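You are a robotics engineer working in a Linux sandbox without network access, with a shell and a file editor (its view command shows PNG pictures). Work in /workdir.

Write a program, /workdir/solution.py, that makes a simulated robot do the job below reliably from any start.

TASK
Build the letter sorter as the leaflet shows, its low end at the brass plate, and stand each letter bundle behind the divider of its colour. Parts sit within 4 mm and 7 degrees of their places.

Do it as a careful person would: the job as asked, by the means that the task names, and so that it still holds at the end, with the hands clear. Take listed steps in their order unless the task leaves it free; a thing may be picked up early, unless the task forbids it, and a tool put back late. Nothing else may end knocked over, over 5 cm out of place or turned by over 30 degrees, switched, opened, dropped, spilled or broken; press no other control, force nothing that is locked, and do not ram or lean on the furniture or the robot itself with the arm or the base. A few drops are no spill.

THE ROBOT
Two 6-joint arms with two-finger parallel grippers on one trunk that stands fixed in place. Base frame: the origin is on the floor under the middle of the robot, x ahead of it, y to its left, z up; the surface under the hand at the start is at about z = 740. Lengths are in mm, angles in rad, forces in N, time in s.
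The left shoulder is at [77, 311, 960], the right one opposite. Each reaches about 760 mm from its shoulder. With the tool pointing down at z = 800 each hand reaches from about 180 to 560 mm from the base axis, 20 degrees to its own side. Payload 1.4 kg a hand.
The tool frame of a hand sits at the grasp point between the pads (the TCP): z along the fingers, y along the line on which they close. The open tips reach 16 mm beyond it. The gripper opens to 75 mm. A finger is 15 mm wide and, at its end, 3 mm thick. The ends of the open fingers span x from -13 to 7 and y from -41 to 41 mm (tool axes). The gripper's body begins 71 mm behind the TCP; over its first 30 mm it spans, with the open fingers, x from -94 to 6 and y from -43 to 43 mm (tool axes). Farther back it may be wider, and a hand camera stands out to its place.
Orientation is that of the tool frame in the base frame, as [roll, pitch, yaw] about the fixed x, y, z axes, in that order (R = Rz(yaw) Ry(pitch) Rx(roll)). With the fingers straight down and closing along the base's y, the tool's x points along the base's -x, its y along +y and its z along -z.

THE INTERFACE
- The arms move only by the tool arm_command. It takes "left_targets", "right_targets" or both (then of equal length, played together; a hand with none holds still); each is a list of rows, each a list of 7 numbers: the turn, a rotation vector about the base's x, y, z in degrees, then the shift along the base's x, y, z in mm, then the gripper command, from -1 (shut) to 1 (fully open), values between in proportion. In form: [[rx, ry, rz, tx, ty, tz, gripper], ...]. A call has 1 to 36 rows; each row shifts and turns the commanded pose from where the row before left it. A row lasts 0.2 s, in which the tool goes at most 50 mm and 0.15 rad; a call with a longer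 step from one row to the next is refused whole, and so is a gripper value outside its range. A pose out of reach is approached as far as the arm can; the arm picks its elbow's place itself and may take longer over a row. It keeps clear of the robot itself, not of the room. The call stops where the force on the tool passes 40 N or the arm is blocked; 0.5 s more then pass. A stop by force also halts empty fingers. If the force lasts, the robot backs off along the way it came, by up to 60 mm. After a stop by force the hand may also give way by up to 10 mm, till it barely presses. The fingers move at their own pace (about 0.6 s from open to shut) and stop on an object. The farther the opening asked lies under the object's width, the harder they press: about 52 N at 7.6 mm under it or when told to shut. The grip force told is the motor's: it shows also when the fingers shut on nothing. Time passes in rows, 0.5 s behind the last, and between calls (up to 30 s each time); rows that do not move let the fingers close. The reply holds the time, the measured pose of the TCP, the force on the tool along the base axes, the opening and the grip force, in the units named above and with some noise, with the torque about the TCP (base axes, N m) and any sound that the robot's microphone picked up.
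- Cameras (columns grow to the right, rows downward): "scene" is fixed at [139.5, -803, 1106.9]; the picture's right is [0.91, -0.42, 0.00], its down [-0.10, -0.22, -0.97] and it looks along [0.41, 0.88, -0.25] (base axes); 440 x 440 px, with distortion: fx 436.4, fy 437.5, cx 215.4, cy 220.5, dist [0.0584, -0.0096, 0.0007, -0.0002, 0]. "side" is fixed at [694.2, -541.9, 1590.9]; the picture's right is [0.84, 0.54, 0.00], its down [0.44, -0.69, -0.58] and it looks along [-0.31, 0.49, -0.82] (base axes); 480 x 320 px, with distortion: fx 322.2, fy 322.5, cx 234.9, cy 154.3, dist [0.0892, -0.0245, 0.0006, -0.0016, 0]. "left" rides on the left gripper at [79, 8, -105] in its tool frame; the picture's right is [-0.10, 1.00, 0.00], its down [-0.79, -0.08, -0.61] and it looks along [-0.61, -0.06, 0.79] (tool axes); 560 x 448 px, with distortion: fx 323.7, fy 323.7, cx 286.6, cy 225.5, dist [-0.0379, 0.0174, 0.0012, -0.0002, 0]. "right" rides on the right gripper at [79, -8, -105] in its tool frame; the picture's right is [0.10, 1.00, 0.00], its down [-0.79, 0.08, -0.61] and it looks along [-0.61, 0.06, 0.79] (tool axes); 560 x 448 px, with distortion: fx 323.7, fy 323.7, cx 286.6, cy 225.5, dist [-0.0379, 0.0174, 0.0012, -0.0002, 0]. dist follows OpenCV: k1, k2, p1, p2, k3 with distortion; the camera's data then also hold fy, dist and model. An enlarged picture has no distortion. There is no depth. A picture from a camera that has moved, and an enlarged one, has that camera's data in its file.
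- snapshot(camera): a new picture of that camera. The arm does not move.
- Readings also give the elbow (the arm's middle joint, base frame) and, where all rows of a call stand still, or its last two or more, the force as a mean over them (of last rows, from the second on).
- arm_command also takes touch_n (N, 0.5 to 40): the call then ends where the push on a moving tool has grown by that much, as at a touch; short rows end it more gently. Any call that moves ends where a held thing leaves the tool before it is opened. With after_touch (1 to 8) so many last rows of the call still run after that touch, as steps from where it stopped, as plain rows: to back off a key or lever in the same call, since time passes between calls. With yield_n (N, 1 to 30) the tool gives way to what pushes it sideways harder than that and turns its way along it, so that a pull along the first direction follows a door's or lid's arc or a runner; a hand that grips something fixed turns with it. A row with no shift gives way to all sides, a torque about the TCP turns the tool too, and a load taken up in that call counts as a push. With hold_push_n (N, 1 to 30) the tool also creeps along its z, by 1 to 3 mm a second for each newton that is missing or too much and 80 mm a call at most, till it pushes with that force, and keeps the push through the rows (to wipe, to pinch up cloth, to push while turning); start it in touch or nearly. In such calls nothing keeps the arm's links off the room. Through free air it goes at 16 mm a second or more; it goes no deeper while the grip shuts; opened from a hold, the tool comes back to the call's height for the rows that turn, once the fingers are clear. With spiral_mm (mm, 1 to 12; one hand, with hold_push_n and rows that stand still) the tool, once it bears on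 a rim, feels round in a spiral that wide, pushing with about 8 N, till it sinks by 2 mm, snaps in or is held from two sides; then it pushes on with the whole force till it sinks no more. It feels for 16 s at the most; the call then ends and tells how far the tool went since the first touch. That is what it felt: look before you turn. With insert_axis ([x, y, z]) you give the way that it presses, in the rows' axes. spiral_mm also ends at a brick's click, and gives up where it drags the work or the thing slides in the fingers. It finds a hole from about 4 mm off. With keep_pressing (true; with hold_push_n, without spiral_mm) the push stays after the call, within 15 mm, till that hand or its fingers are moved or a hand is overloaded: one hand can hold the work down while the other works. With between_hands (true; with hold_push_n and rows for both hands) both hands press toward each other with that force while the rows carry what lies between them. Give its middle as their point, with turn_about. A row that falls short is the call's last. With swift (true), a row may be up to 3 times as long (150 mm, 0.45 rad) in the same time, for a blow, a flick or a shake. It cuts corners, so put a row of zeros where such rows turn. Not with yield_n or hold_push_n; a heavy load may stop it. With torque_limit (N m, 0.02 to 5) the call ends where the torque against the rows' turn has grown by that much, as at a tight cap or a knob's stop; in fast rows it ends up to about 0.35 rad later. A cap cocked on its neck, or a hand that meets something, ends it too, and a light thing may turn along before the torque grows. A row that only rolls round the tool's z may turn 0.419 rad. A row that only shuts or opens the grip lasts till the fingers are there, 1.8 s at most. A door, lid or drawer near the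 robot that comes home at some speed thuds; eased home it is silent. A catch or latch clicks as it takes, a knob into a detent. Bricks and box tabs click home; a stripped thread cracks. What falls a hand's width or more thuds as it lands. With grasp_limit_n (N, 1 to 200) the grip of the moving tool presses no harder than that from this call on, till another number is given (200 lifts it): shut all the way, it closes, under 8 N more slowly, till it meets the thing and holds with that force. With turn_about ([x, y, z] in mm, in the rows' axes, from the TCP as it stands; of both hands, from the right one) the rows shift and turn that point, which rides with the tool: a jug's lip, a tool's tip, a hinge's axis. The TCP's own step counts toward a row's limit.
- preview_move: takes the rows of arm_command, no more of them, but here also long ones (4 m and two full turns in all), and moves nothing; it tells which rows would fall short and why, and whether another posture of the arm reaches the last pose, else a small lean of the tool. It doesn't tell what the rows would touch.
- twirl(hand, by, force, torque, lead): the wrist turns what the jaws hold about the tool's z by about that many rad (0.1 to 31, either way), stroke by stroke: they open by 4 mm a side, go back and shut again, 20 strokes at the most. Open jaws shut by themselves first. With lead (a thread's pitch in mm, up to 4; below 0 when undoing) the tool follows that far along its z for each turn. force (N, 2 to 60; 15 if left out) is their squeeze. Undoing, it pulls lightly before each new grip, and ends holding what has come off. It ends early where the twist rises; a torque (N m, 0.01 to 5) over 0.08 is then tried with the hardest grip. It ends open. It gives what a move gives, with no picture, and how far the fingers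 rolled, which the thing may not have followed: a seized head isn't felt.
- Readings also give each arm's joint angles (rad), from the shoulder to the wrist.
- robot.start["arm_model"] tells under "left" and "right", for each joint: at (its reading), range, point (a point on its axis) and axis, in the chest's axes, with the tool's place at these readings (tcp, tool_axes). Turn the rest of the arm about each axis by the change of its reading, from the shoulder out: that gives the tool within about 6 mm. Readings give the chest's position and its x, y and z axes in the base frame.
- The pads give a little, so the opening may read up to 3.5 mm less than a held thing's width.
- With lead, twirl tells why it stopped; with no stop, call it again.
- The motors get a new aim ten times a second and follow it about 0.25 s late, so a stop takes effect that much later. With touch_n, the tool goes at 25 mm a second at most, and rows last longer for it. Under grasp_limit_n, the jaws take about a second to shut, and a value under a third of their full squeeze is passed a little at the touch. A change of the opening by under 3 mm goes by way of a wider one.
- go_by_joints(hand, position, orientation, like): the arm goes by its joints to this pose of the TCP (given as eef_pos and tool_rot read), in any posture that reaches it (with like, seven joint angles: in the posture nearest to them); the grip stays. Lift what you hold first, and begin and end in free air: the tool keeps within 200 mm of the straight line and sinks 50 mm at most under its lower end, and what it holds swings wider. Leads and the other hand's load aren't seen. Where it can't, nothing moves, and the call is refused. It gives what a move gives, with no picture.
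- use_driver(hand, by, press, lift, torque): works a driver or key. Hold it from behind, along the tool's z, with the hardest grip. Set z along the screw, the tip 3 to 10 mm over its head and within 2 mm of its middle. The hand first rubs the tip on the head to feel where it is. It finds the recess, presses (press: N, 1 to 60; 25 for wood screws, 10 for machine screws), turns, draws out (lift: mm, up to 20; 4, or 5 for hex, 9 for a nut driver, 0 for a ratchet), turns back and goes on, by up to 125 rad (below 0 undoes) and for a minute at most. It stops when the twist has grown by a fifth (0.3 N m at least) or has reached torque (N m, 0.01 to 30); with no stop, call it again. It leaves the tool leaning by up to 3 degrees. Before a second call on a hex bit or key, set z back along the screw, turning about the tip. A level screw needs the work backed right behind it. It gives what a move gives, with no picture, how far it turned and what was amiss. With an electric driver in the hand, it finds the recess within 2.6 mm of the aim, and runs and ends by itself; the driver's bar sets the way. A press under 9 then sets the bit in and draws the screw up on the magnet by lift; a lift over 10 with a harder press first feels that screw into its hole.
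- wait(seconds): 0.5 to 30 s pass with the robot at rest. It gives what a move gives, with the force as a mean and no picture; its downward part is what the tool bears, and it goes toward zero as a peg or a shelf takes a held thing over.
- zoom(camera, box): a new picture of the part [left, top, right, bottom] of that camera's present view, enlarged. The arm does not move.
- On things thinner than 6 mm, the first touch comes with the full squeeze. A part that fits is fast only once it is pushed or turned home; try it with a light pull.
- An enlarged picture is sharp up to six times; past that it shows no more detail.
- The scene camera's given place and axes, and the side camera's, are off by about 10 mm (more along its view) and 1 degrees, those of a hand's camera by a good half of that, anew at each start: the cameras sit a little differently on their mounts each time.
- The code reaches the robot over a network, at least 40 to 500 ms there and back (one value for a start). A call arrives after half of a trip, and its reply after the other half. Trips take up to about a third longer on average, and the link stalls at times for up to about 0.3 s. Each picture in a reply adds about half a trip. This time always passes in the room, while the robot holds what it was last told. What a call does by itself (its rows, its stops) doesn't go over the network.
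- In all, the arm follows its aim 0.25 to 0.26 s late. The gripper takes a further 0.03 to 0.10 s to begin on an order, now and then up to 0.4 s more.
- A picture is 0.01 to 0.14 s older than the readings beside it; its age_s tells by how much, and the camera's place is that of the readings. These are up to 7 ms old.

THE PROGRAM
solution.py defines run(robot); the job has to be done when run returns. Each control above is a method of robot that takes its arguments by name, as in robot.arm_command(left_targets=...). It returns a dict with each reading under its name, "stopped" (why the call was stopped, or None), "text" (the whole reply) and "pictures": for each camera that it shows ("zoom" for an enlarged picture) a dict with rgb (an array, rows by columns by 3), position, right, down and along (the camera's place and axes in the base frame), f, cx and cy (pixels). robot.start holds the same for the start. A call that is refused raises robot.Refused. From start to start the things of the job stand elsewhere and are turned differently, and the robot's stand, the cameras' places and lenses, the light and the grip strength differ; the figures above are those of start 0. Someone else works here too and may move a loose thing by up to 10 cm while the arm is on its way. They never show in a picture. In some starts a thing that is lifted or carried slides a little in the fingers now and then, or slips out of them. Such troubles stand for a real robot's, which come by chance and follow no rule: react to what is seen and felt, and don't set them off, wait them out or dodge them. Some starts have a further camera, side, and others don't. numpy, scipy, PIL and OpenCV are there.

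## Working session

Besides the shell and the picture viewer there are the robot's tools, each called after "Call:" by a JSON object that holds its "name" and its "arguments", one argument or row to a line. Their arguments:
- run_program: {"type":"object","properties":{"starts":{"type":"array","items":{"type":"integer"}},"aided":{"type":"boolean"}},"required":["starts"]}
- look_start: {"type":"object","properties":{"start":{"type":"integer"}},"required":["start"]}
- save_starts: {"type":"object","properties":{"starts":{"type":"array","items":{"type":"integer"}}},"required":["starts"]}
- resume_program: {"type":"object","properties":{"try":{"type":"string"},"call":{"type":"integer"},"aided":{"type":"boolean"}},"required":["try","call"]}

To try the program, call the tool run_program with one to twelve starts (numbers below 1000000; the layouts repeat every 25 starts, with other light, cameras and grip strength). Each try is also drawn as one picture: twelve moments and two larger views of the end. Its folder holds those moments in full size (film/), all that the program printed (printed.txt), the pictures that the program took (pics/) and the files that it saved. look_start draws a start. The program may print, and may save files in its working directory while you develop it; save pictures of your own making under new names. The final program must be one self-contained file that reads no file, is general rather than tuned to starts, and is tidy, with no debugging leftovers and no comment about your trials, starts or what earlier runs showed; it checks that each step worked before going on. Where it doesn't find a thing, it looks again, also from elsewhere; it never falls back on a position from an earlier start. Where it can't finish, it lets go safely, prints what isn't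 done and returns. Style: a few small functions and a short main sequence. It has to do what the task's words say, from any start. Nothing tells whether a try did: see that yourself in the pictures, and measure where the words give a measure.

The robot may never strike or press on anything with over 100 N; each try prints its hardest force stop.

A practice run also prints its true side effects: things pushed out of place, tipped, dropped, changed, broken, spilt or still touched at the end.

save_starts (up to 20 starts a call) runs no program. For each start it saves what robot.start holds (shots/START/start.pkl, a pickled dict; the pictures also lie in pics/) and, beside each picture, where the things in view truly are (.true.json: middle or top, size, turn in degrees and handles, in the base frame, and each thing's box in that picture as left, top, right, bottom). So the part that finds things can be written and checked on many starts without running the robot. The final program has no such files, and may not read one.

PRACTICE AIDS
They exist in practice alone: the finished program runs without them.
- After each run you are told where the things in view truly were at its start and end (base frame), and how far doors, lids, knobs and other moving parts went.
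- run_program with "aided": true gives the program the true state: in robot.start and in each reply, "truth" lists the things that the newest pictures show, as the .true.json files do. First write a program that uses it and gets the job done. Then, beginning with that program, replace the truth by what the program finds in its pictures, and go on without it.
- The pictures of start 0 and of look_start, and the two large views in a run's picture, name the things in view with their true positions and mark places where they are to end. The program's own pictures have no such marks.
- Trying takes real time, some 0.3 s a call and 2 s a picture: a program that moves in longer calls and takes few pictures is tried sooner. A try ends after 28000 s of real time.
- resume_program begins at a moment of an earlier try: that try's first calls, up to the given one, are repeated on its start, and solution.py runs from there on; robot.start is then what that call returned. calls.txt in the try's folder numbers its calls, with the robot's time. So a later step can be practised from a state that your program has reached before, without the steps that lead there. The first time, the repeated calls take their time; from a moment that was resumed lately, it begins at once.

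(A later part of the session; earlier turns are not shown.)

View /workdir/dev/m_scene0.png

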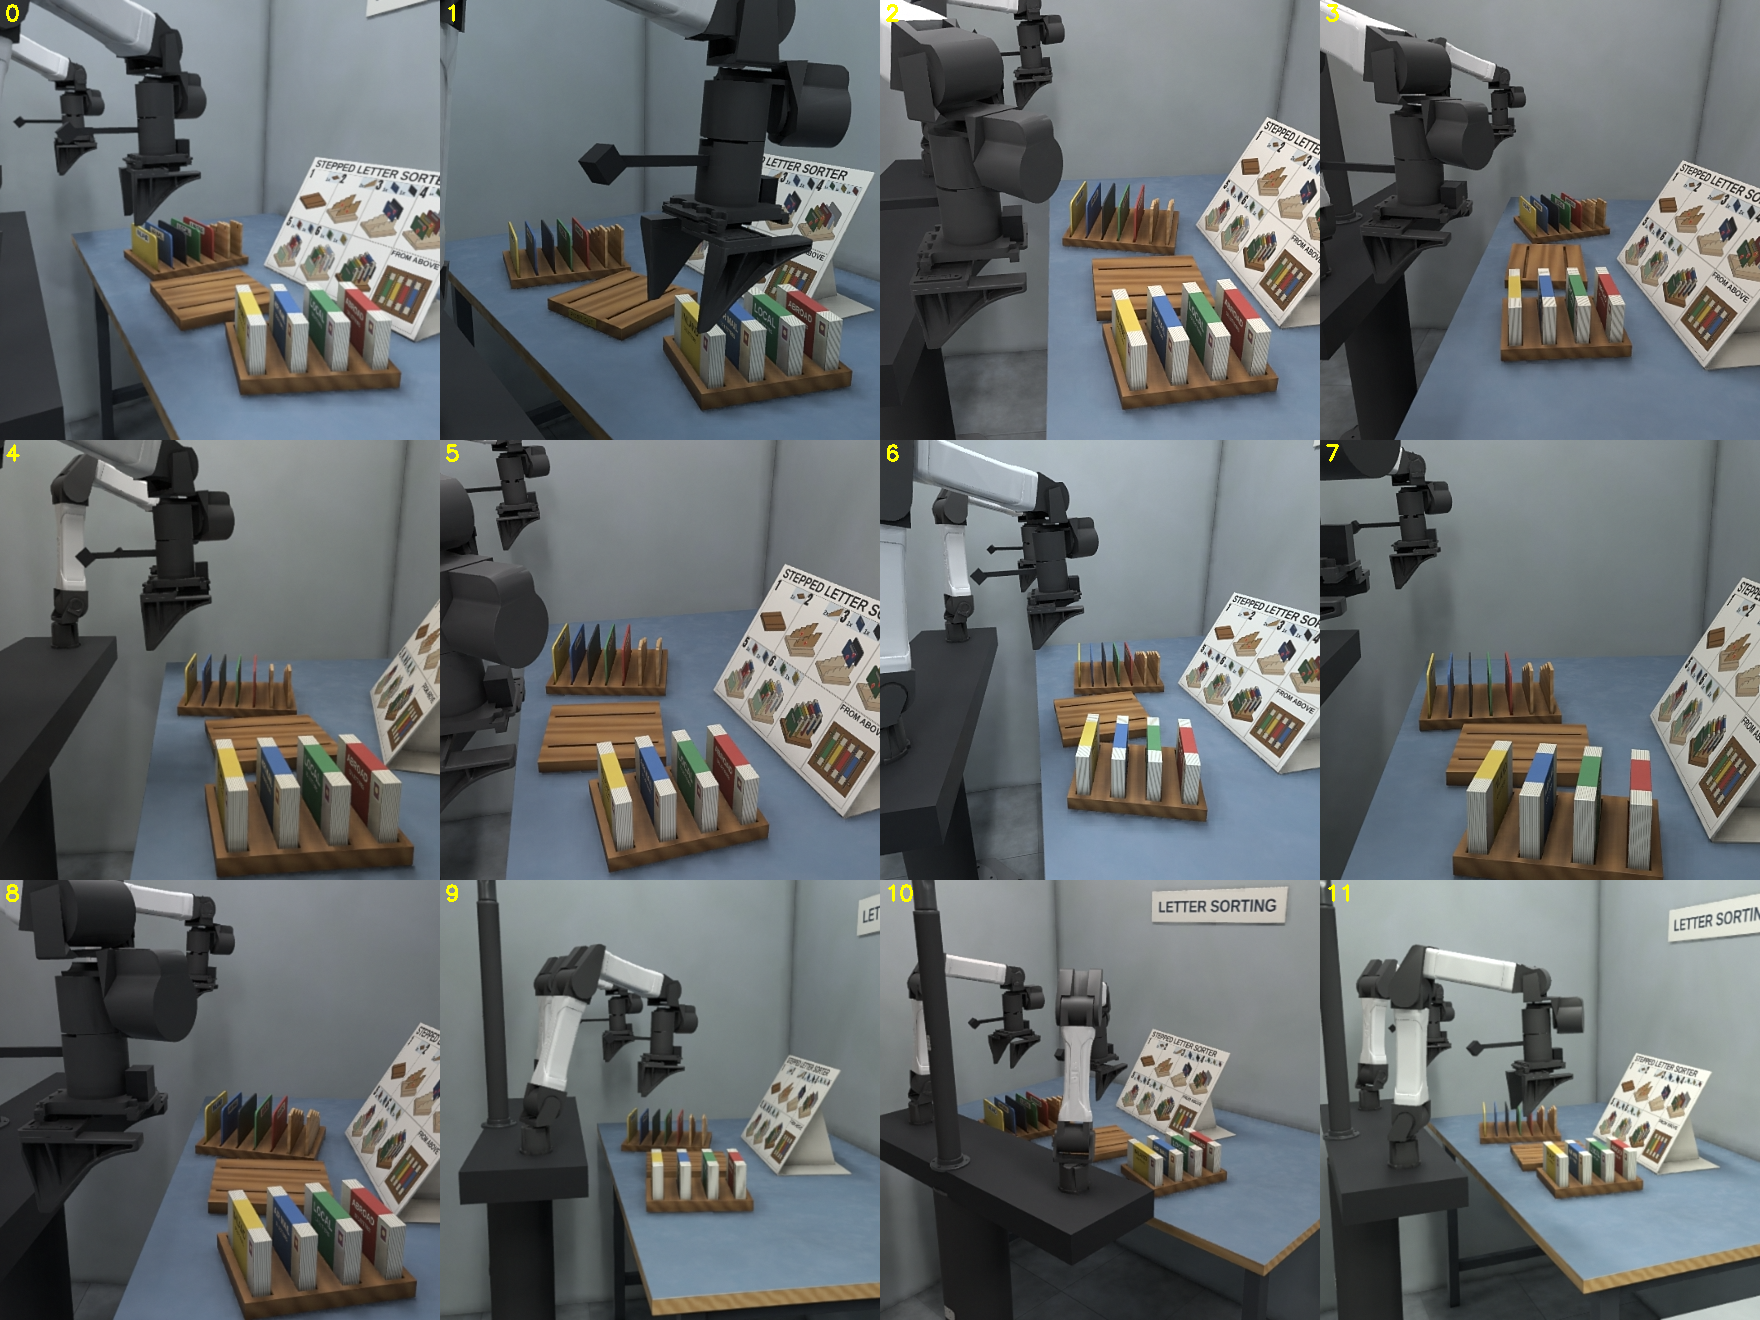

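View /workdir/dev/m_side0.png

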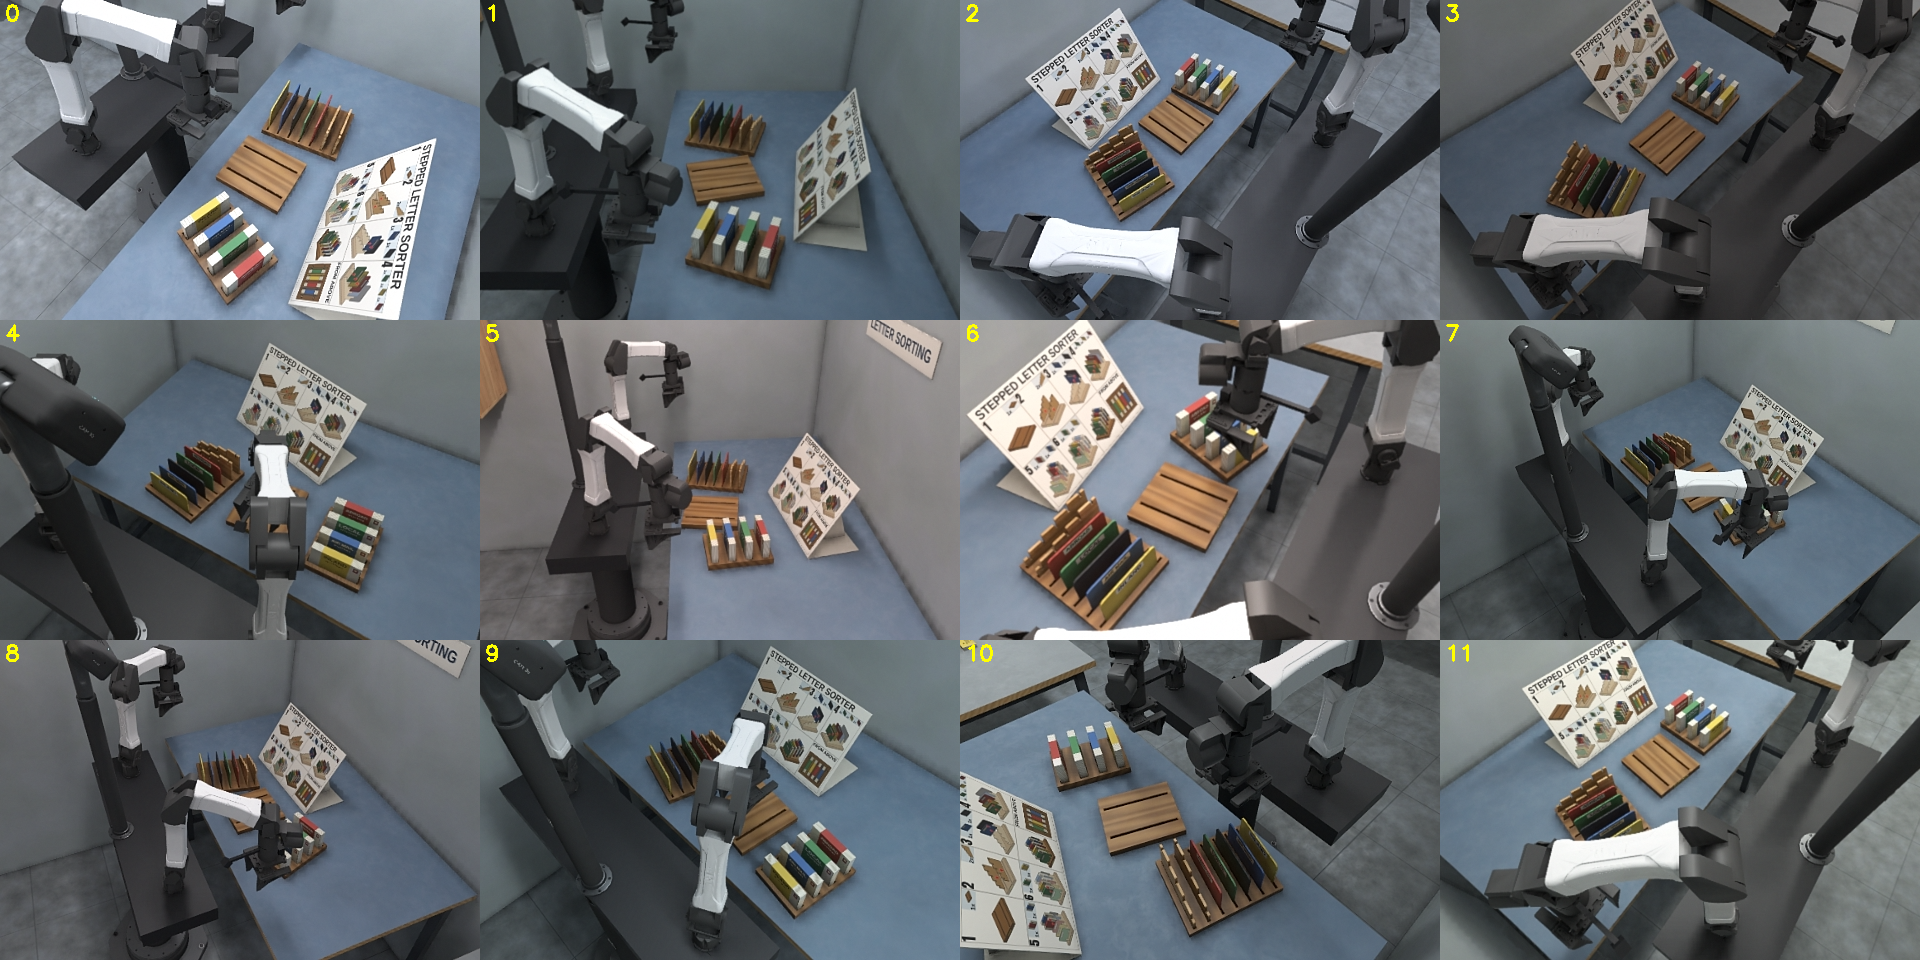

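```bash
cd /workdir; grep -E "==|plinth|holder" dev/truth.txt | awk '{ if ($1=="==") printf "\n%s:", $2; else printf " %s %s%s yaw %s |", $1,$3,$4,$9 }'; echo; grep -v == dev/truth.txt | awk -F'[' '{print $1, $3}' | sed 's/\].*//' | sort | uniq -c
```

```text
0: board [521.0,205.0, yaw -84.0 | letter [523.0,-302.0, yaw -109.0 | sorter [486.0,-50.0, yaw 90.0 |
1: board [512.0,288.0, yaw -105.0 | letter [542.0,-273.0, yaw -109.0 | sorter [506.0,22.0, yaw -76.0 |
2: letter [549.0,-328.0, yaw -86.0 | sorter [535.0,-122.0, yaw -92.0 |
3: board [499.0,293.0, yaw -67.0 | letter [508.0,-262.0, yaw -82.0 | sorter [468.0,-5.0, yaw -178.0 |
4: board [476.0,188.0, yaw -99.0 | letter [494.0,-322.0, yaw -88.0 | sorter [503.0,-69.0, yaw -85.0 |
5: board [490.0,174.0, yaw -104.0 | letter [525.0,-314.0, yaw -86.0 | sorter [447.0,-93.0, yaw -98.0 |
6: letter [463.0,-302.0, yaw -107.0 | board [532.0,165.0, yaw -97.0 | sorter [442.0,-72.0, yaw -88.0 |
7: board [452.0,209.0, yaw -88.0 | letter [540.0,-272.0, yaw -104.0 | sorter [504.0,-29.0, yaw -95.0 |
8: board [468.0,250.0, yaw -102.0 | letter [533.0,-238.0, yaw -73.0 | sorter [482.0,7.0, yaw -89.0 |
9: letter [405.0,-328.0, yaw -98.0 | board [436.0,182.0, yaw -107.0 | sorter [435.0,-90.0, yaw -98.0 |
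10: board [417.0,285.0, yaw -106.0 | letter [440.0,-279.0, yaw -111.0 | sorter [451.0,5.0, yaw -113.0 |
11: letter [517.0,-271.0, yaw -97.0 | board [522.0,244.0, yaw -106.0 | sorter [517.0,-47.0, yaw -99.0 |
12: letter [551.0,-299.0, yaw -75.0 | board [579.0,219.0, yaw -97.0 | sorter [494.0,-69.0, yaw 179.0 |
13: board [484.0,237.0, yaw -93.0 | letter [537.0,-272.0, yaw -101.0 | sorter [486.0,-22.0, yaw 82.0 |
14: letter [474.0,-251.0, yaw -79.0 | board [512.0,258.0, yaw -105.0 | sorter [472.0,1.0, yaw -98.0 |
15: board [493.0,186.0, yaw -98.0 | letter [526.0,-325.0, yaw -102.0 | sorter [532.0,-91.0, yaw -86.0 |
16: letter [444.0,-313.0, yaw -73.0 | board [524.0,221.0, yaw -81.0 | sorter [500.0,-52.0, yaw -117.0 |
17: board [491.0,178.0, yaw -88.0 | letter [502.0,-286.0, yaw -82.0 | sorter [523.0,-67.0, yaw -86.0 |
18: letter [425.0,-282.0, yaw -93.0 | board [427.0,213.0, yaw -84.0 | sorter [462.0,-52.0, yaw -167.0 |
19: letter [417.0,-356.0, yaw -86.0 | board [469.0,183.0, yaw -95.0 | sorter [404.0,-119.0, yaw -76.0 |
20: board [510.0,288.0, yaw -80.0 | letter [530.0,-268.0, yaw -100.0 | sorter [453.0,6.0, yaw -172.0 |
21: board [465.0,217.0, yaw -98.0 | letter [526.0,-317.0, yaw -85.0 | sorter [464.0,-77.0, yaw 17.0 |
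22: letter [442.0,-287.0, yaw -99.0 | board [463.0,228.0, yaw -81.0 | sorter [437.0,-21.0, yaw 1.0 |
23: letter [520.0,-321.0, yaw -89.0 | board [532.0,236.0, yaw -103.0 | sorter [589.0,-65.0, yaw 82.0 |
24: board [448.0,198.0, yaw -92.0 | letter [465.0,-305.0, yaw -86.0 | sorter [545.0,-69.0, yaw -170.0 |
     25    black divider  160.0, 4.0, 92.0
     25    blue divider  160.0, 4.0, 92.0
     25    blue letter bundle  140.0, 22.0, 90.0
     24    board holder  206.0, 256.0, 22.0
     25    green divider  160.0, 4.0, 92.0
     25    green letter bundle  140.0, 22.0, 90.0
     25    letter holder  164.0, 224.0, 26.0
     25    red divider  160.0, 4.0, 92.0
     25    red letter bundle  140.0, 22.0, 90.0
      2    sorter leaflet  420.0, 193.0, 265.0
     25    sorter plinth  190.0, 212.0, 24.0
     50    stepped rail  188.0, 6.0, 98.0
     25    yellow divider  160.0, 4.0, 92.0
     25    yellow letter bundle  140.0, 22.0, 90.0
```

```bash
cd /workdir; cat > solution.py <<'E'
import numpy as np
def run(robot):
    print([m for m in dir(robot) if not m.startswith('_')])
    r=robot.zoom(camera='side',box=[0,0,190,170])
    print(r['text']); print({k:(v.shape if k=='rgb' else v) for k,v in r['pictures']['zoom'].items()})
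    r=robot.zoom(camera='side',box=[0,50,100,150])
    r=robot.zoom(camera='side',box=[60,0,160,100])
    r=robot.zoom(camera='side',box=[50,80,150,180])
    r=robot.zoom(camera='side',box=[100,40,200,140])
    r=robot.zoom(camera='side',box=[50,160,220,320])
    r=robot.zoom(camera='side',box=[160,130,290,240])
    r=robot.zoom(camera='scene',box=[290,140,440,290])
    r=robot.zoom(camera='scene',box=[180,190,300,270])
    r=robot.arm_command(right_targets=[[0,0,0,0,0,5,1]]*3)
    print(r['text']); print(r.keys(), r['pictures'].keys())
    r=robot.preview_move(right_targets=[[0,0,0,400,0,5,1]])
    print(r)
E
```

```text
(no output)
```

Call:
{"name": "run_program", "arguments": {
  "starts": [6]
}}

```text
start 6: the program ran to its end; ended at 2 s after 11 calls; force stops 0; side effects: none; picture: runs/003_start6/film.png
truly, at the start (base frame, mm): sorter plinth middle [442.0, -72.0, 752.0], turned -88.0 degrees; stepped rail middle [606.0, 155.0, 797.0], turned -97.0 degrees; stepped rail middle [642.0, 151.0, 797.0], turned -97.0 degrees; green divider middle [532.0, 165.0, 794.0], turned -97.0 degrees; yellow divider middle [422.0, 179.0, 794.0], turned -97.0 degrees; red divider middle [569.0, 160.0, 794.0], turned -97.0 degrees; blue divider middle [459.0, 174.0, 794.0], turned -97.0 degrees; black divider middle [496.0, 170.0, 794.0], turned -97.0 degrees; green letter bundle middle [491.0, -310.0, 793.0], turned -107.0 degrees; yellow letter bundle middle [380.0, -276.0, 793.0], turned -107.0 degrees; red letter bundle middle [546.0, -328.0, 793.0], turned -107.0 degrees; blue letter bundle middle [435.0, -293.0, 793.0], turned -107.0 degrees; letter holder middle [463.0, -302.0, 753.0], turned -107.0 degrees; board holder middle [532.0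, 165.0, 751.0], turned -97.0 degrees
truly, at the end (base frame, mm): sorter plinth middle [442.0, -72.0, 752.0], turned -88.0 degrees; stepped rail middle [606.0, 155.0, 797.0], turned -97.0 degrees; stepped rail middle [642.0, 151.0, 797.0], turned -97.0 degrees; green divider middle [532.0, 165.0, 794.0], turned -97.0 degrees; yellow divider middle [422.0, 179.0, 794.0], turned -97.0 degrees; red divider middle [569.0, 160.0, 794.0], turned -97.0 degrees; blue divider middle [459.0, 174.0, 794.0], turned -97.0 degrees; black divider middle [496.0, 170.0, 794.0], turned -97.0 degrees; green letter bundle middle [491.0, -310.0, 793.0], turned -107.0 degrees; yellow letter bundle middle [380.0, -276.0, 793.0], turned -107.0 degrees; red letter bundle middle [546.0, -328.0, 793.0], turned -107.0 degrees; blue letter bundle middle [435.0, -293.0, 793.0], turned -107.0 degrees; letter holder middle [463.0, -302.0, 753.0], turned -107.0 degrees
['Refused', 'start']
1.90 times; it has an f, cx and cy of its own
{'position': array([ 111. ,  468.5, 1642.9]), 'right': array([-0.8692, -0.4944,  0.    ]), 'down': array([-0.3856,  0.678 , -0.6258]), 'along': array([ 0.3094, -0.544 , -0.78  ]), 'f': 830.0, 'cx': 471.2, 'cy': 290.1, 'age_s': 0.103, 'rgb': (320, 480, 3)}
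t: 2.2
left_eef_pos: [265.6, 453.2, 994.8]
left_tool_rot: [3.129, 0.002, -3.14]
left_ft_force: [-1.6, -0.2, -0.2]
left_ft_torque: [0.0, 0.0, -0.02]
left_gripper_width: 75.1
left_gripper_force: 0.2
left_joint angles: [-0.546, 0.073, 0.0, 1.691, 1.37, 1.581, -0.545]
left_elbow: [94.4, 318.3, 1225.0]
right_eef_pos: [300.7, -145.3, 999.7]
right_tool_rot: [3.138, -0.002, -3.142]
right_ft_force: [-1.1, -0.8, -0.3]
right_ft_torque: [-0.02, 0.01, -0.01]
right_gripper_width: 74.8
right_gripper_force: 0.1
right_joint angles: [0.497, 0.201, 0.0, 1.525, 1.415, 1.567, 0.496]
right_elbow: [124.1, -262.8, 1221.0]
right joints allow a turn about the tool's z of: [1.571, -2.618]
chest position: [0.0, 0.1, 959.9]
chest axes: [[1.0, 0.0, 0.0], [0.0, 1.0, 0.0], [0.0, 0.0, 1.0]]
dict_keys(['stopped', 'text', 't', 'left_eef_pos', 'left_tool_rot', 'left_ft_force', 'left_ft_torque', 'left_gripper_width', 'left_gripper_force', 'left_joint angles', 'left_elbow', 'right_eef_pos', 'right_tool_rot', 'right_ft_force', 'right_ft_torque', 'right_gripper_width', 'right_gripper_force', 'right_joint angles', 'right_elbow', "right joints allow a turn about the tool's z of", 'chest position', 'chest axes', 'pictures']) dict_keys([])
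{'stopped': None, 'text': 'right hand would fall short: row 1 (row 1: joint 4 at its end (1 is at the shoulder); short by 319.0 mm and 0.0 rad; no clear posture reaches the last pose from here)', 'right hand would fall short': 'row 1 (row 1: joint 4 at its end (1 is at the shoulder); short by 319.0 mm and 0.0 rad; no clear posture reaches the last pose from here)', 'pictures': {}}
```

```bash
cd /workdir; ls -R runs/003_start6; cat runs/003_start6/calls.txt; python3 -c "
import cv2,glob,numpy as np
fs=sorted(glob.glob('runs/003_start6/pics/*zoom*.png'))
ims=[cv2.imread(f) for f in fs]
print([i.shape for i in ims])
ims=[cv2.copyMakeBorder(i,0,440-i.shape[0],0,480-i.shape[1],0) for i in ims]
cv2.imwrite('dev/a.png',np.vstack([np.hstack(ims[i*3:i*3+3]) for i in range(3)]))
"
```

```text
runs/003_start6:
calls.txt
film
film.png
pics
printed.txt
solution.py

runs/003_start6/film:
00_0s.png
01_0s.png
02_0s.png
03_0s.png
04_0s.png
05_0s.png
06_2s.png
07_2s.png
08_2s.png
09_2s.png
10_2s.png
11_2s.png

runs/003_start6/pics:
000_left.json
000_left.png
000_right.json
000_right.png
000_scene.json
000_scene.png
000_side.json
000_side.png
001_zoom.json
001_zoom.png
002_zoom.json
002_zoom.png
003_zoom.json
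003_zoom.png
004_zoom.json
004_zoom.png
005_zoom.json
005_zoom.png
006_zoom.json
006_zoom.png
007_zoom.json
007_zoom.png
008_zoom.json
008_zoom.png
009_zoom.json
009_zoom.png
1 0.1 s zoom
2 0.2 s zoom
3 0.3 s zoom
4 0.4 s zoom
5 0.5 s zoom
6 0.7 s zoom
7 0.8 s zoom
8 0.9 s zoom
9 1.0 s zoom
10 2.2 s arm_command
11 2.3 s preview_move
[(320, 480, 3), (320, 480, 3), (320, 480, 3), (320, 480, 3), (320, 480, 3), (320, 480, 3), (320, 480, 3), (440, 440, 3), (440, 440, 3)]
```

View /workdir/dev/a.png

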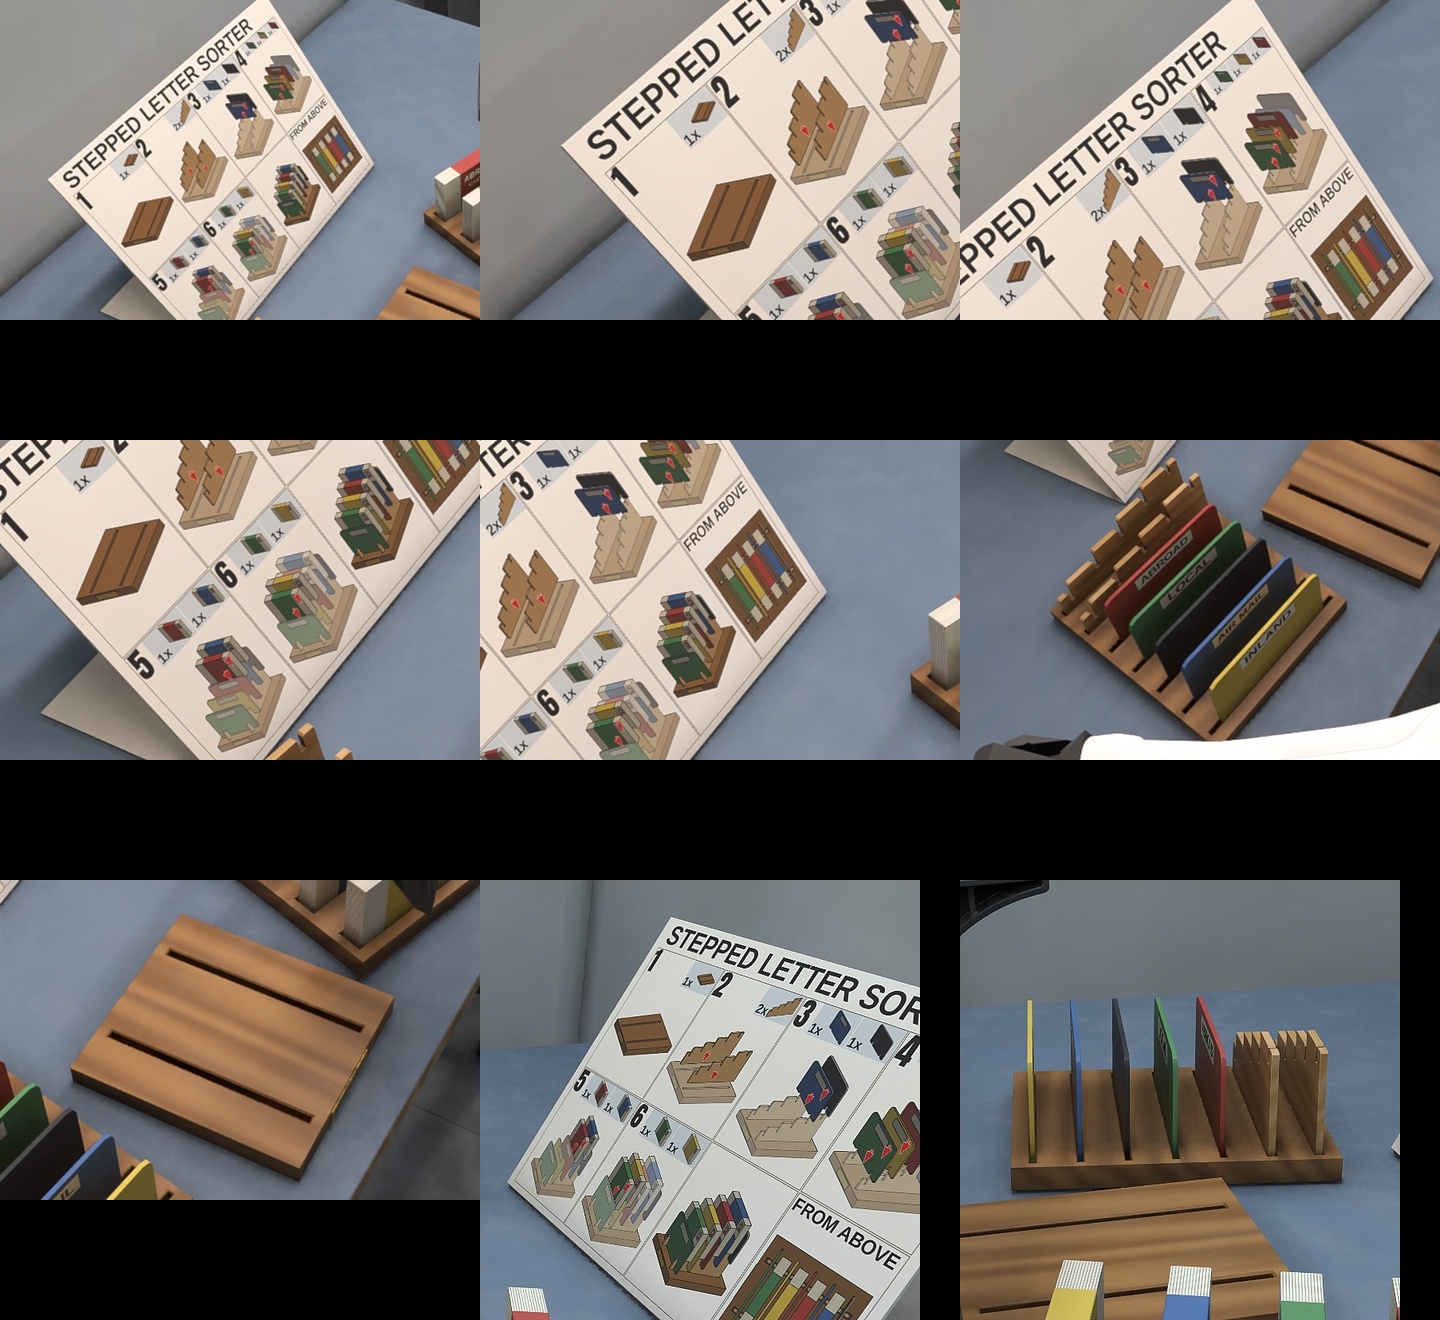

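View /workdir/runs/003_start6/film.png

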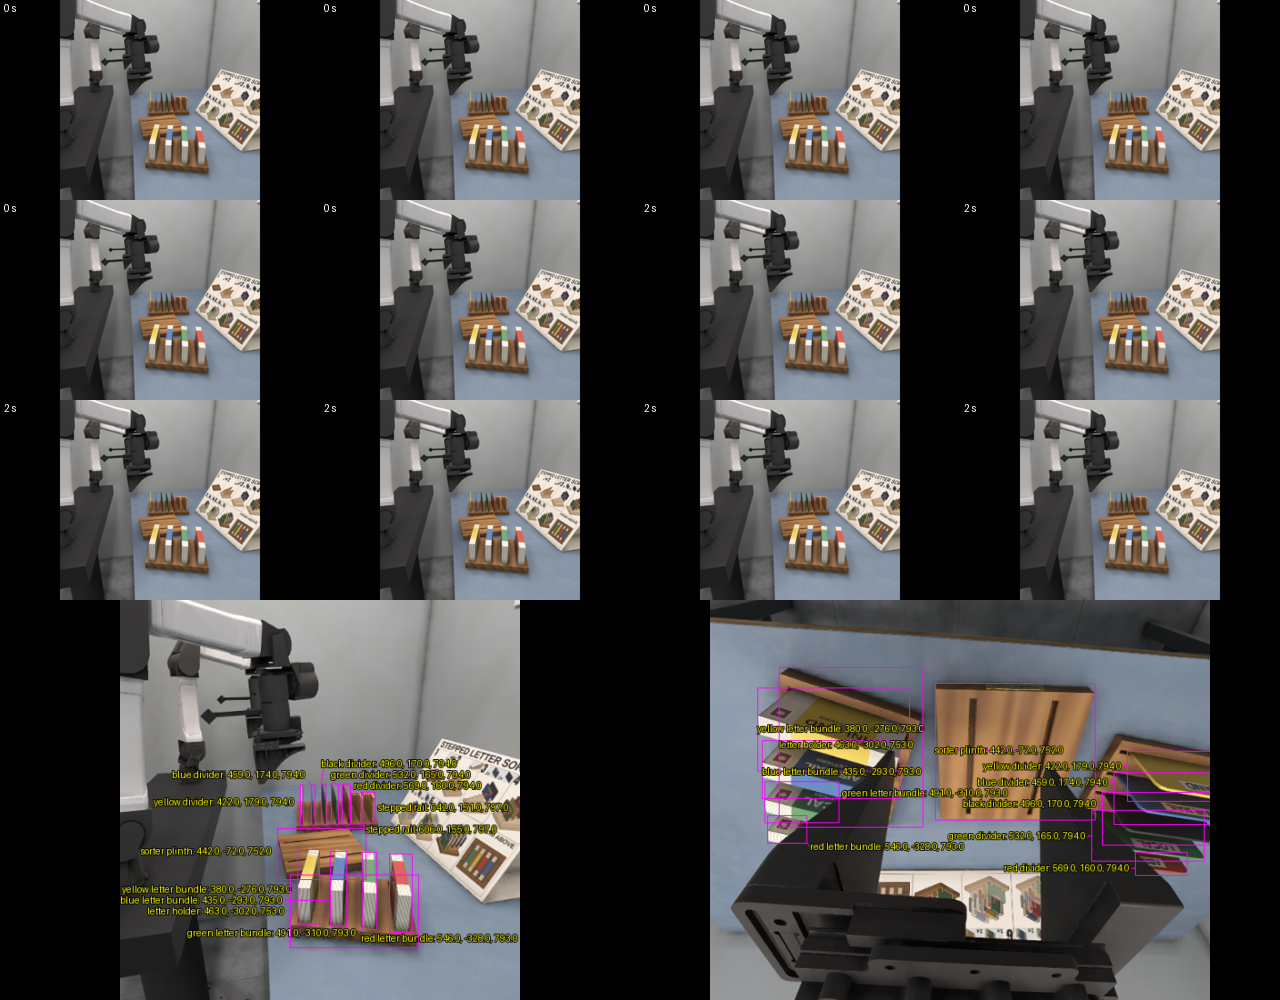

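```bash
cd /workdir; cat > dev/kin_test.py <<'E'
import pickle,numpy as np,json,glob
from scipy.spatial.transform import Rotation as Rot
np.set_printoptions(precision=3,suppress=True,linewidth=150)
def fk(m,q):
    T=np.eye(4)
    for a,p,ax,qq in zip(m['at'],m['point'],m['axis'],q):
        ax=np.array(ax)
        if not ax.any(): continue
        R=Rot.from_rotvec(ax/np.linalg.norm(ax)*(qq-a)).as_matrix()
        A=np.eye(4);A[:3,:3]=R;A[:3,3]=np.array(p)-R@p
        T=T@A
    M=np.eye(4);M[:3,:3]=np.array(m['tool_axes']).T;M[:3,3]=m['tcp']
    return T@M
for s in (0,1,5):
  d=pickle.load(open(f'shots/{s}/start.pkl','rb'))
  for h in ('left','right'):
    m=d['arm_model'][h]
    P=np.array(m['point']);R=np.array(m['tool_axes']).T
    print(h,np.linalg.norm(P[3]-P[1]),np.linalg.norm(P[4]-P[3]),R.T@(P[4]-m['tcp']),R.T@(P[6]-m['tcp']),R.T@(P[5]-m['tcp']))
    print(fk(m,[0,0,0,np.pi/2,np.pi/2,np.pi/2,0])[:3])
for s in range(25):
    T={}
    for f in glob.glob(f'shots/{s}/pics/*.true.json'):
        for t in json.load(open(f))['things']:
            T[(t['name'],tuple(t['centre']))]=t
    out=[]
    for k,t in sorted(T.items()):
        a=np.radians(t['yaw']);n=np.array([-np.sin(a),np.cos(a)]);c=np.array(t['centre'][:2])
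        if 'rail' in k[0] or k[0]=='red divider': out.append('%s %.0f/%.0f'%(k[0][:4],abs((c-[60,300])@n),np.linalg.norm(c-[60,300])))
        if k[0]=='red letter bundle': out.append('bund %.0f/%.0f'%(abs((c-[60,-300])@n),np.linalg.norm(c-[60,-300])))
        if 'plinth' in k[0]: out.append('plinth yaw %d L %.0f/%.0f R %.0f/%.0f'%(t['yaw'],abs((c-[60,300])@n),np.linalg.norm(c-[60,300]),abs((c-[60,-300])@n),np.linalg.norm(c-[60,-300])))
        if 'leaflet' in k[0]: out.append(str(t))
    print(s,' | '.join(out))
E
python3 dev/kin_test.py
```

```text
left 264.05607359044023 252.2342760213211 [ -43.61     0.649 -240.276] [ -43.987   -0.051 -131.08 ] [ -76.884   21.887 -166.375]
[[ -1.     -0.     -0.    280.969]
 [ -0.      1.     -0.    300.054]
 [  0.     -0.     -1.     83.666]]
right 263.97691186920116 252.20739481625037 [ -43.983    0.138 -240.334] [ -44.009   -0.033 -131.032] [ -78.607   19.044 -166.295]
[[  -1.       0.      -0.     280.925]
 [   0.       1.       0.    -299.948]
 [   0.       0.      -1.      83.703]]
left 263.97338881031175 252.13889029659822 [ -43.726    0.285 -240.339] [ -44.005    0.019 -131.036] [ -73.597   26.134 -166.374]
[[ -1.     0.    -0.   280.94]
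 [  0.     1.    -0.   299.98]
 [  0.    -0.    -1.    83.63]]
right 264.01988561470137 252.21488853753263 [ -43.794   -0.439 -240.302] [ -44.024   -0.063 -130.999] [ -79.775  -16.76  -166.257]
[[  -1.      -0.      -0.     281.023]
 [  -0.       1.       0.    -299.946]
 [   0.       0.      -1.      83.687]]
left 263.99833332807236 252.18473387578402 [ -43.768    0.4   -240.297] [ -44.037    0.068 -130.993] [ -78.304   19.639 -166.335]
[[ -1.     -0.      0.    281.047]
 [ -0.      1.     -0.    299.949]
 [ -0.     -0.     -1.     83.682]]
right 263.9556023273611 252.28208418355834 [ -43.649   -0.485 -240.331] [ -43.945    0.011 -131.028] [ -75.696  -23.619 -166.322]
[[  -1.      -0.      -0.     281.024]
 [   0.       1.       0.    -299.988]
 [   0.       0.      -1.      83.711]]
0 red  486/506 | bund 526/547 | plinth yaw 90 L 426/551 R 426/494 | step 523/542 | step 560/578
1 red  477/488 | bund 535/565 | plinth yaw -76 L 365/526 R 511/550 | step 514/525 | step 551/561
2 red  524/525 | bund 573/576 | plinth yaw -92 L 489/635 R 468/507 | step 561/561 | step 598/599
3 red  438/473 | bund 536/536 | plinth yaw -178 L 319/509 R 281/503 | step 475/507 | step 512/542
4 red  466/468 | bund 520/521 | plinth yaw -85 L 409/577 R 461/500 | step 502/504 | step 540/542
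5 red  485/485 | bund 550/552 | plinth yaw -98 L 438/552 R 354/439 | step 522/522 | step 559/559
6 red  522/528 | bund 473/487 | plinth yaw -88 L 369/533 R 390/445 | step 560/565 | step 596/601
7 red  426/438 | bund 546/564 | plinth yaw -95 L 471/553 R 419/520 | step 463/474 | step 500/511
8 red  446/448 | bund 557/563 | plinth yaw -89 L 417/514 R 427/522 | step 483/484 | step 520/521
9 red  430/430 | bund 432/433 | plinth yaw -98 L 426/541 R 342/430 | step 468/468 | step 505/505
10 red  385/394 | bund 435/462 | plinth yaw -113 L 475/490 R 241/496 | step 421/429 | step 459/466
11 red  497/502 | bund 538/544 | plinth yaw -99 L 506/574 R 412/522 | step 533/538 | step 571/576
12 red  562/563 | bund 561/575 | plinth yaw 179 L 361/570 R 239/492 | step 599/599 | step 636/636
13 red  464/466 | bund 550/562 | plinth yaw 82 L 467/534 R 383/509 | step 501/502 | step 538/539
14 red  485/491 | bund 502/503 | plinth yaw -98 L 450/509 R 366/510 | step 522/528 | step 559/564
15 red  482/485 | bund 548/553 | plinth yaw -86 L 444/613 R 485/516 | step 518/521 | step 556/558
16 red  483/506 | bund 450/467 | plinth yaw -117 L 552/563 R 279/505 | step 520/541 | step 557/577
17 red  464/483 | bund 526/529 | plinth yaw -86 L 436/591 R 478/518 | step 501/519 | step 538/555
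18 red  393/413 | bund 450/451 | {'name': 'sorter leaflet', 'centre': [729.0, -175.0, 873.0], 'size': [420.0, 193.0, 265.0], 'yaw': -99.0, 'tilt': 0, 'foot_top_z': [740.0, 1005.0], 'box': [-3, 321, 108, 456]} | plinth yaw -167 L 433/534 R 151/472 | step 430/448 | step 467/484
19 red  455/462 | bund 439/447 | {'name': 'sorter leaflet', 'centre': [718.0, -198.0, 873.0], 'size': [420.0, 193.0, 265.0], 'yaw': -87.0, 'tilt': 0, 'foot_top_z': [740.0, 1005.0], 'box': [-3, 330, 49, 456]} | plinth yaw -76 L 232/542 R 378/389 | step 492/499 | step 529/535
20 red  478/486 | bund 545/556 | plinth yaw -172 L 346/491 R 248/498 | step 515/523 | step 552/559
21 red  450/451 | bund 550/553 | plinth yaw 17 L 479/553 R 95/461 | step 486/487 | step 524/524
22 red  423/444 | bund 462/468 | plinth yaw 1 L 328/495 R 272/469 | step 461/480 | step 497/515
23 red  511/513 | bund 547/547 | plinth yaw 82 L 575/643 R 491/579 | step 548/550 | step 585/587
24 red  428/437 | bund 491/492 | plinth yaw -170 L 448/609 R 143/537 | step 465/474 | step 502/510
```

```bash
cd /workdir; cat > dev/lib0.py <<'E'
import numpy as np, cv2, pickle
from scipy.spatial.transform import Rotation as Rot
np.set_printoptions(precision=2,suppress=True,linewidth=160)
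R0=np.diag([-1.,1,-1])
def pose(R=None,p=(0,0,0)):
    T=np.eye(4)
    if R is not None: T[:3,:3]=R
    T[:3,3]=p
    return T
def rx(d): return Rot.from_euler('x',d,degrees=True).as_matrix()
def ry(d): return Rot.from_euler('y',d,degrees=True).as_matrix()
def rz(d): return Rot.from_euler('z',d,degrees=True).as_matrix()
inv=np.linalg.inv
def ik(hand,T):
    s=1 if hand=='left' else -1
    w=T[:3,3]+T[:3,:3]@[-44,0,-166.3]-[60,300*s,960]
    psi=np.arctan2(w[1],w[0])
    th,ph,ga=Rot.from_matrix(rz(-np.degrees(psi))@T[:3,:3]@R0).as_euler('YXZ')
    r=np.hypot(w[0],w[1])+74*np.sin(th)-20; z=w[2]+74*np.cos(th)
    d=np.hypot(r,z)
    c=(d*d-264**2-252.2**2)/(2*264*252.2)
    if abs(c)>1: return None,d
    e=np.arccos(c)
    q2=np.arctan2(r,z)-np.arctan2(252.2*np.sin(e),264+252.2*np.cos(e))
    q3=e+0.2402
    return np.array([-s*psi,q2,q3,th+np.pi-q2-q3,np.pi/2+s*ph,s*ga]),d
def reading(r,h): return pose(Rot.from_euler('xyz',r[h+'_tool_rot']).as_matrix(),r[h+'_eef_pos'])
def diff(A,B): return np.r_[Rot.from_matrix(A[:3,:3]@B[:3,:3].T).as_rotvec(degrees=True),A[:3,3]-B[:3,3]]
class Arm:
    def __init__(s,robot,h):
        s.robot=robot;s.h=h;s.r=robot.start;s.cmd=reading(robot.start,h);s.g=1
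    def go(s,T,g=None,step=40,turn=7,still=1,**kw):
        if g is not None: s.g=g
        d=diff(T,s.cmd)
        n=int(max(1,np.ceil(np.linalg.norm(d[3:])/step),np.ceil(np.linalg.norm(d[:3])/turn)))
        rows=[list(d/n)+[s.g]]*n+[[0]*6+[s.g]]*still
        for i in range(0,len(rows),36):
            s.r=s.robot.arm_command(**{s.h+'_targets':rows[i:i+36]},**kw)
            if s.r['stopped']: break
        s.cmd=T.copy()
        print(s.h,'t',s.r['t'],'p',s.T[:3,3],'err',diff(s.T,T),'F',s.r[s.h+'_ft_force'],'w',s.r[s.h+'_gripper_width'],s.r['stopped'] or '')
        if s.r['stopped']: s.cmd=s.T
        return s.r
    def shift(s,d,**kw):
        T=s.cmd.copy();T[:3,3]+=d
        return s.go(T,**kw)
    @property
    def T(s): return reading(s.r,s.h)
def truth(r,name):
    out=[]
    for t in r['truth']:
        if t['name']==name and t['centre'] not in [o['centre'] for o in out]: out.append(t)
    return sorted(out,key=lambda t:t['centre'][0])
def project(pic,P):
    c=(np.atleast_2d(P)-pic['position'])@np.array([pic['right'],pic['down'],pic['along']]).T
    return c[:,:2]/c[:,2:]*pic['f']+[pic['cx'],pic['cy']]
def lookat(hand,cam,target,up):
    s=1 if hand=='left' else -1
    Rc=np.array([[-0.0994*s,0.995,0],[-0.789,-0.079*s,-0.609],[-0.606,-0.061*s,0.793]]).T
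    u,_,vt=np.linalg.svd(Rc);Rc=u@vt
    a=np.array(target,float)-cam;a/=np.linalg.norm(a)
    dn=np.array(up,float);dn-=a*(a@dn);dn/=np.linalg.norm(dn)
    return pose(np.array([np.cross(dn,a),dn,a]).T,cam)@inv(pose(Rc,[79,8*s,-105]))
E
cat > dev/e1.py <<'E'
def run(robot):
    L=Arm(robot,'left');R=Arm(robot,'right')
    print(type(robot.start['truth']), robot.start['truth'][:1])
    print(ik('left',L.T),robot.start['left_joint angles'],ik('right',R.T),robot.start['right_joint angles'])
    for i in range(2): L.shift([0,0,0])
    R.go(pose(R0,[300,-300,980]))
    t=truth(robot.start,'stepped rail')[0]
    c=np.array(t['centre']);yaw=t['yaw']
    Rg=rz(yaw)@R0   # tool x to +y
    L.go(pose(Rg,c+[0,0,170]))
    for i in range(2): L.shift([0,0,0])
    print(L.r['text'])
    r=robot.snapshot(camera='left')
    L.go(pose(Rg,c+[0,0,90]),g=-0.4)
    r=robot.snapshot(camera='left')
    r=robot.zoom(camera='left',box=[140,30,420,254])
    L.go(pose(Rg,c+[0,0,10]),step=10,touch_n=10)
    r=robot.snapshot(camera='left')
    L.shift([0,0,0],g=-1,still=4)
    L.shift([0,0,150],step=15)
    r=robot.snapshot(camera='left')
    L.go(pose(R0,[400,60,950]))
    r=robot.snapshot(camera='left')
    T=pose(rz(-90)@rx(0)@ry(40)@R0,[400,-120,960])
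    print(ik('right',T))
    T=pose(rz(90)@ry(-35)@R0,[400,-70,950])
    print(ik('right',T))
    R.go(T)
    r=robot.snapshot(camera='right')
    for cam in ('scene','side'):
        u=project(robot.start['pictures'][cam],L.T[:3,3]-[0,0,20])[0]
        robot.zoom(camera=cam,box=[u[0]-40,u[1]-40,u[0]+40,u[1]+40])
E
cat dev/lib0.py dev/e1.py > solution.py
cat > dev/mont.py <<'E'
import cv2,glob,numpy as np,sys
def mont(fs,out='dev/a.png',cols=3,W=560,H=448):
    ims=[]
    for f in fs:
        i=cv2.imread(f) if isinstance(f,str) else f
        s=min(W/i.shape[1],H/i.shape[0]); i=cv2.resize(i,None,fx=s,fy=s,interpolation=cv2.INTER_AREA if s<1 else cv2.INTER_CUBIC) if s!=1 else i.copy()
        i=cv2.copyMakeBorder(i,0,H-i.shape[0],0,W-i.shape[1],0)
        if isinstance(f,str): cv2.putText(i,f.split('/')[-1][:-4],(5,15),0,0.5,(0,255,255),1)
        ims.append(i)
    while len(ims)%cols: ims.append(np.zeros_like(ims[0]))
    cv2.imwrite(out,np.vstack([np.hstack(ims[i:i+cols]) for i in range(0,len(ims),cols)]))
if __name__=='__main__':
    d=sys.argv[1]
    fs=[f for f in sorted(glob.glob(d+'/pics/*.png')) if '/000_' not in f]
    if len(sys.argv)>2: fs=[f for k in sys.argv[2].split(',') for f in fs if int(f.split('/')[-1].split('_')[0])==int(k)]
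    mont(fs,cols=min(3,len(fs)) if len(fs)!=4 else 2)
E
```

```text
(no output)
```

Call:
{"name": "run_program", "arguments": {
  "starts": [10],
  "aided": true
}}

```text
start 10: the program ran to its end; ended at 29 s after 21 calls; force stops 0; side effects: ls rail0 is still touched; picture: runs/004_start10/film.png
truly, at the start (base frame, mm): sorter plinth middle [451.0, 5.0, 752.0], turned -113.0 degrees; stepped rail middle [488.0, 265.0, 797.0], turned -106.0 degrees; stepped rail middle [524.0, 254.0, 797.0], turned -106.0 degrees; green divider middle [417.0, 285.0, 794.0], turned -106.0 degrees; yellow divider middle [311.0, 316.0, 794.0], turned -106.0 degrees; red divider middle [453.0, 275.0, 794.0], turned -106.0 degrees; blue divider middle [346.0, 305.0, 794.0], turned -106.0 degrees; black divider middle [382.0, 295.0, 794.0], turned -106.0 degrees; green letter bundle middle [467.0, -289.0, 793.0], turned -111.0 degrees; yellow letter bundle middle [359.0, -248.0, 793.0], turned -111.0 degrees; red letter bundle middle [522.0, -309.0, 793.0], turned -111.0 degrees; blue letter bundle middle [413.0, -268.0, 793.0], turned -111.0 degrees; board holder middle [417.0, 285.0, 751.0], turned -106.0 degrees; letter holder middle [440.0, -279.0, 753.0], turned -111.0 degrees
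truly, at the end (base frame, mm): sorter plinth middle [451.0, 5.0, 752.0], turned -113.0 degrees; stepped rail middle [400.0, 63.0, 939.0], turned -1.0 degrees; stepped rail middle [524.0, 254.0, 797.0], turned -106.0 degrees; green divider middle [417.0, 285.0, 794.0], turned -106.0 degrees; yellow divider middle [311.0, 316.0, 794.0], turned -106.0 degrees; red divider middle [453.0, 275.0, 794.0], turned -106.0 degrees; blue divider middle [346.0, 305.0, 794.0], turned -106.0 degrees; black divider middle [382.0, 295.0, 794.0], turned -106.0 degrees; green letter bundle middle [467.0, -289.0, 793.0], turned -111.0 degrees; yellow letter bundle middle [359.0, -248.0, 793.0], turned -111.0 degrees; red letter bundle middle [522.0, -309.0, 793.0], turned -111.0 degrees; blue letter bundle middle [413.0, -268.0, 793.0], turned -111.0 degrees; letter holder middle [440.0, -279.0, 753.0], turned -111.0 degrees; board holder middle [417.0, 285.0, 751.0], turned -106.0 degrees; sorter leaflet middle [788.0, -16.0, 873.0], turned -109.0 degrees
, 'foot_top_z': [740.0, 764.0]}]
(array([0.18, 0.1 , 1.68, 1.36, 1.57, 0.18]), np.float64(388.55582990161065)) [0.185, 0.101, 0.0, 1.679, 1.363, 1.573, 0.183] (array([0.6 , 0.37, 1.45, 1.33, 1.57, 0.6 ]), np.float64(425.23536702154706)) [0.597, 0.372, 0.0, 1.447, 1.328, 1.567, 0.595]
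left t 1.1 p [309.8 245.8 990.3] err [0. 0. 0. 0. 0. 0.] F [0.2, -0.4, 0.2] w 74.8 
left t 2.1 p [309.8 245.8 990.3] err [0. 0. 0. 0. 0. 0.] F [0.5, -0.5, 0.5] w 74.8 
right t 4.1 p [ 299.8 -302.2  980.2] err [-0.32  0.11 -0.09 -0.2  -2.2   0.2 ] F [0.2, 0.7, -0.9] w 75.0 
left t 8.1 p [487.7 263.4 967. ] err [ 0.05 -0.23 -0.03 -0.3  -1.6   0.  ] F [0.0, -0.6, -0.1] w 74.8 
left t 9.1 p [487.7 263.4 966.9] err [ 0.05 -0.23 -0.03 -0.3  -1.6  -0.1 ] F [-0.1, 0.2, -0.1] w 74.8 
left t 10.1 p [487.7 263.4 966.9] err [ 0.05 -0.23 -0.03 -0.3  -1.6  -0.1 ] F [-0.7, -0.3, 0.1] w 74.8 
t: 10.1
left_eef_pos: [487.7, 263.4, 966.9]
left_tool_rot: [3.138, -0.002, 1.291]
left_ft_force: [-0.7, -0.3, 0.1]
left_mean force: [0.17, -0.13, -0.06]
left_ft_torque: [-0.02, 0.04, -0.02]
left_gripper_width: 74.8
left_gripper_force: 0.0
left_joint angles: [0.188, 0.613, 0.0, 1.073, 1.452, 1.573, -1.662]
left_elbow: [232.4, 268.1, 1175.9]
right_eef_pos: [299.7, -302.2, 980.7]
right_tool_rot: [-3.136, -0.002, 3.14]
right_ft_force: [0.3, -0.5, -0.6]
right_mean force: [-0.09, -0.09, -0.23]
right_ft_torque: [-0.04, 0.0, -0.01]
right_gripper_width: 75.0
right_gripper_force: 0.0
right_joint angles: [-0.005, 0.045, 0.0, 1.778, 1.321, 1.576, -0.002]
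right_elbow: [92.4, -298.4, 1224.0]
left joints allow a turn about the tool's z of: [0.349, -0.524]
chest position: [-0.0, 0.2, 959.9]
chest axes: [[1.0, 0.0, 0.0], [0.0, 1.0, 0.0], [0.0, 0.0, 1.0]]
left t 11.5 p [487.6 263.9 888.8] err [ 0.05 -0.23  0.08 -0.4  -1.1   1.8 ] F [-0.2, 0.0, 0.2] w 22.5 
left t 15.9 p [486.9 264.9 807.7] err [ 0.09 -0.12  0.08 -1.1  -0.1   0.7 ] F [-0.6, -0.2, 0.1] w 22.5 
left t 17.9 p [487.8 265.  807.5] err [ 0.15 -0.32  0.2  -0.2   0.    0.5 ] F [0.4, -0.4, 0.7] w 5.0 
left t 20.7 p [487.3 265.  955.9] err [ 0.09 -0.12  0.08 -0.7   0.   -1.1 ] F [1.1, -0.7, -0.2] w 5.0 
left t 24.9 p [399.2  61.  949.6] err [-0.09  0.29 -0.49 -0.8   1.   -0.4 ] F [1.9, -1.7, 0.1] w 5.0 
(array([0.12, 0.29, 1.84, 0.91, 0.88, 1.72]), np.float64(359.4092607118254))
(array([ 0.47,  0.34,  1.58,  0.92,  1.03, -1.02]), np.float64(404.62862669760193))
right t 28.7 p [400.3 -71.1 951.3] err [-0.05  0.17 -0.07  0.3  -1.1   1.3 ] F [-0.4, -1.4, -0.1] w 75.0
```

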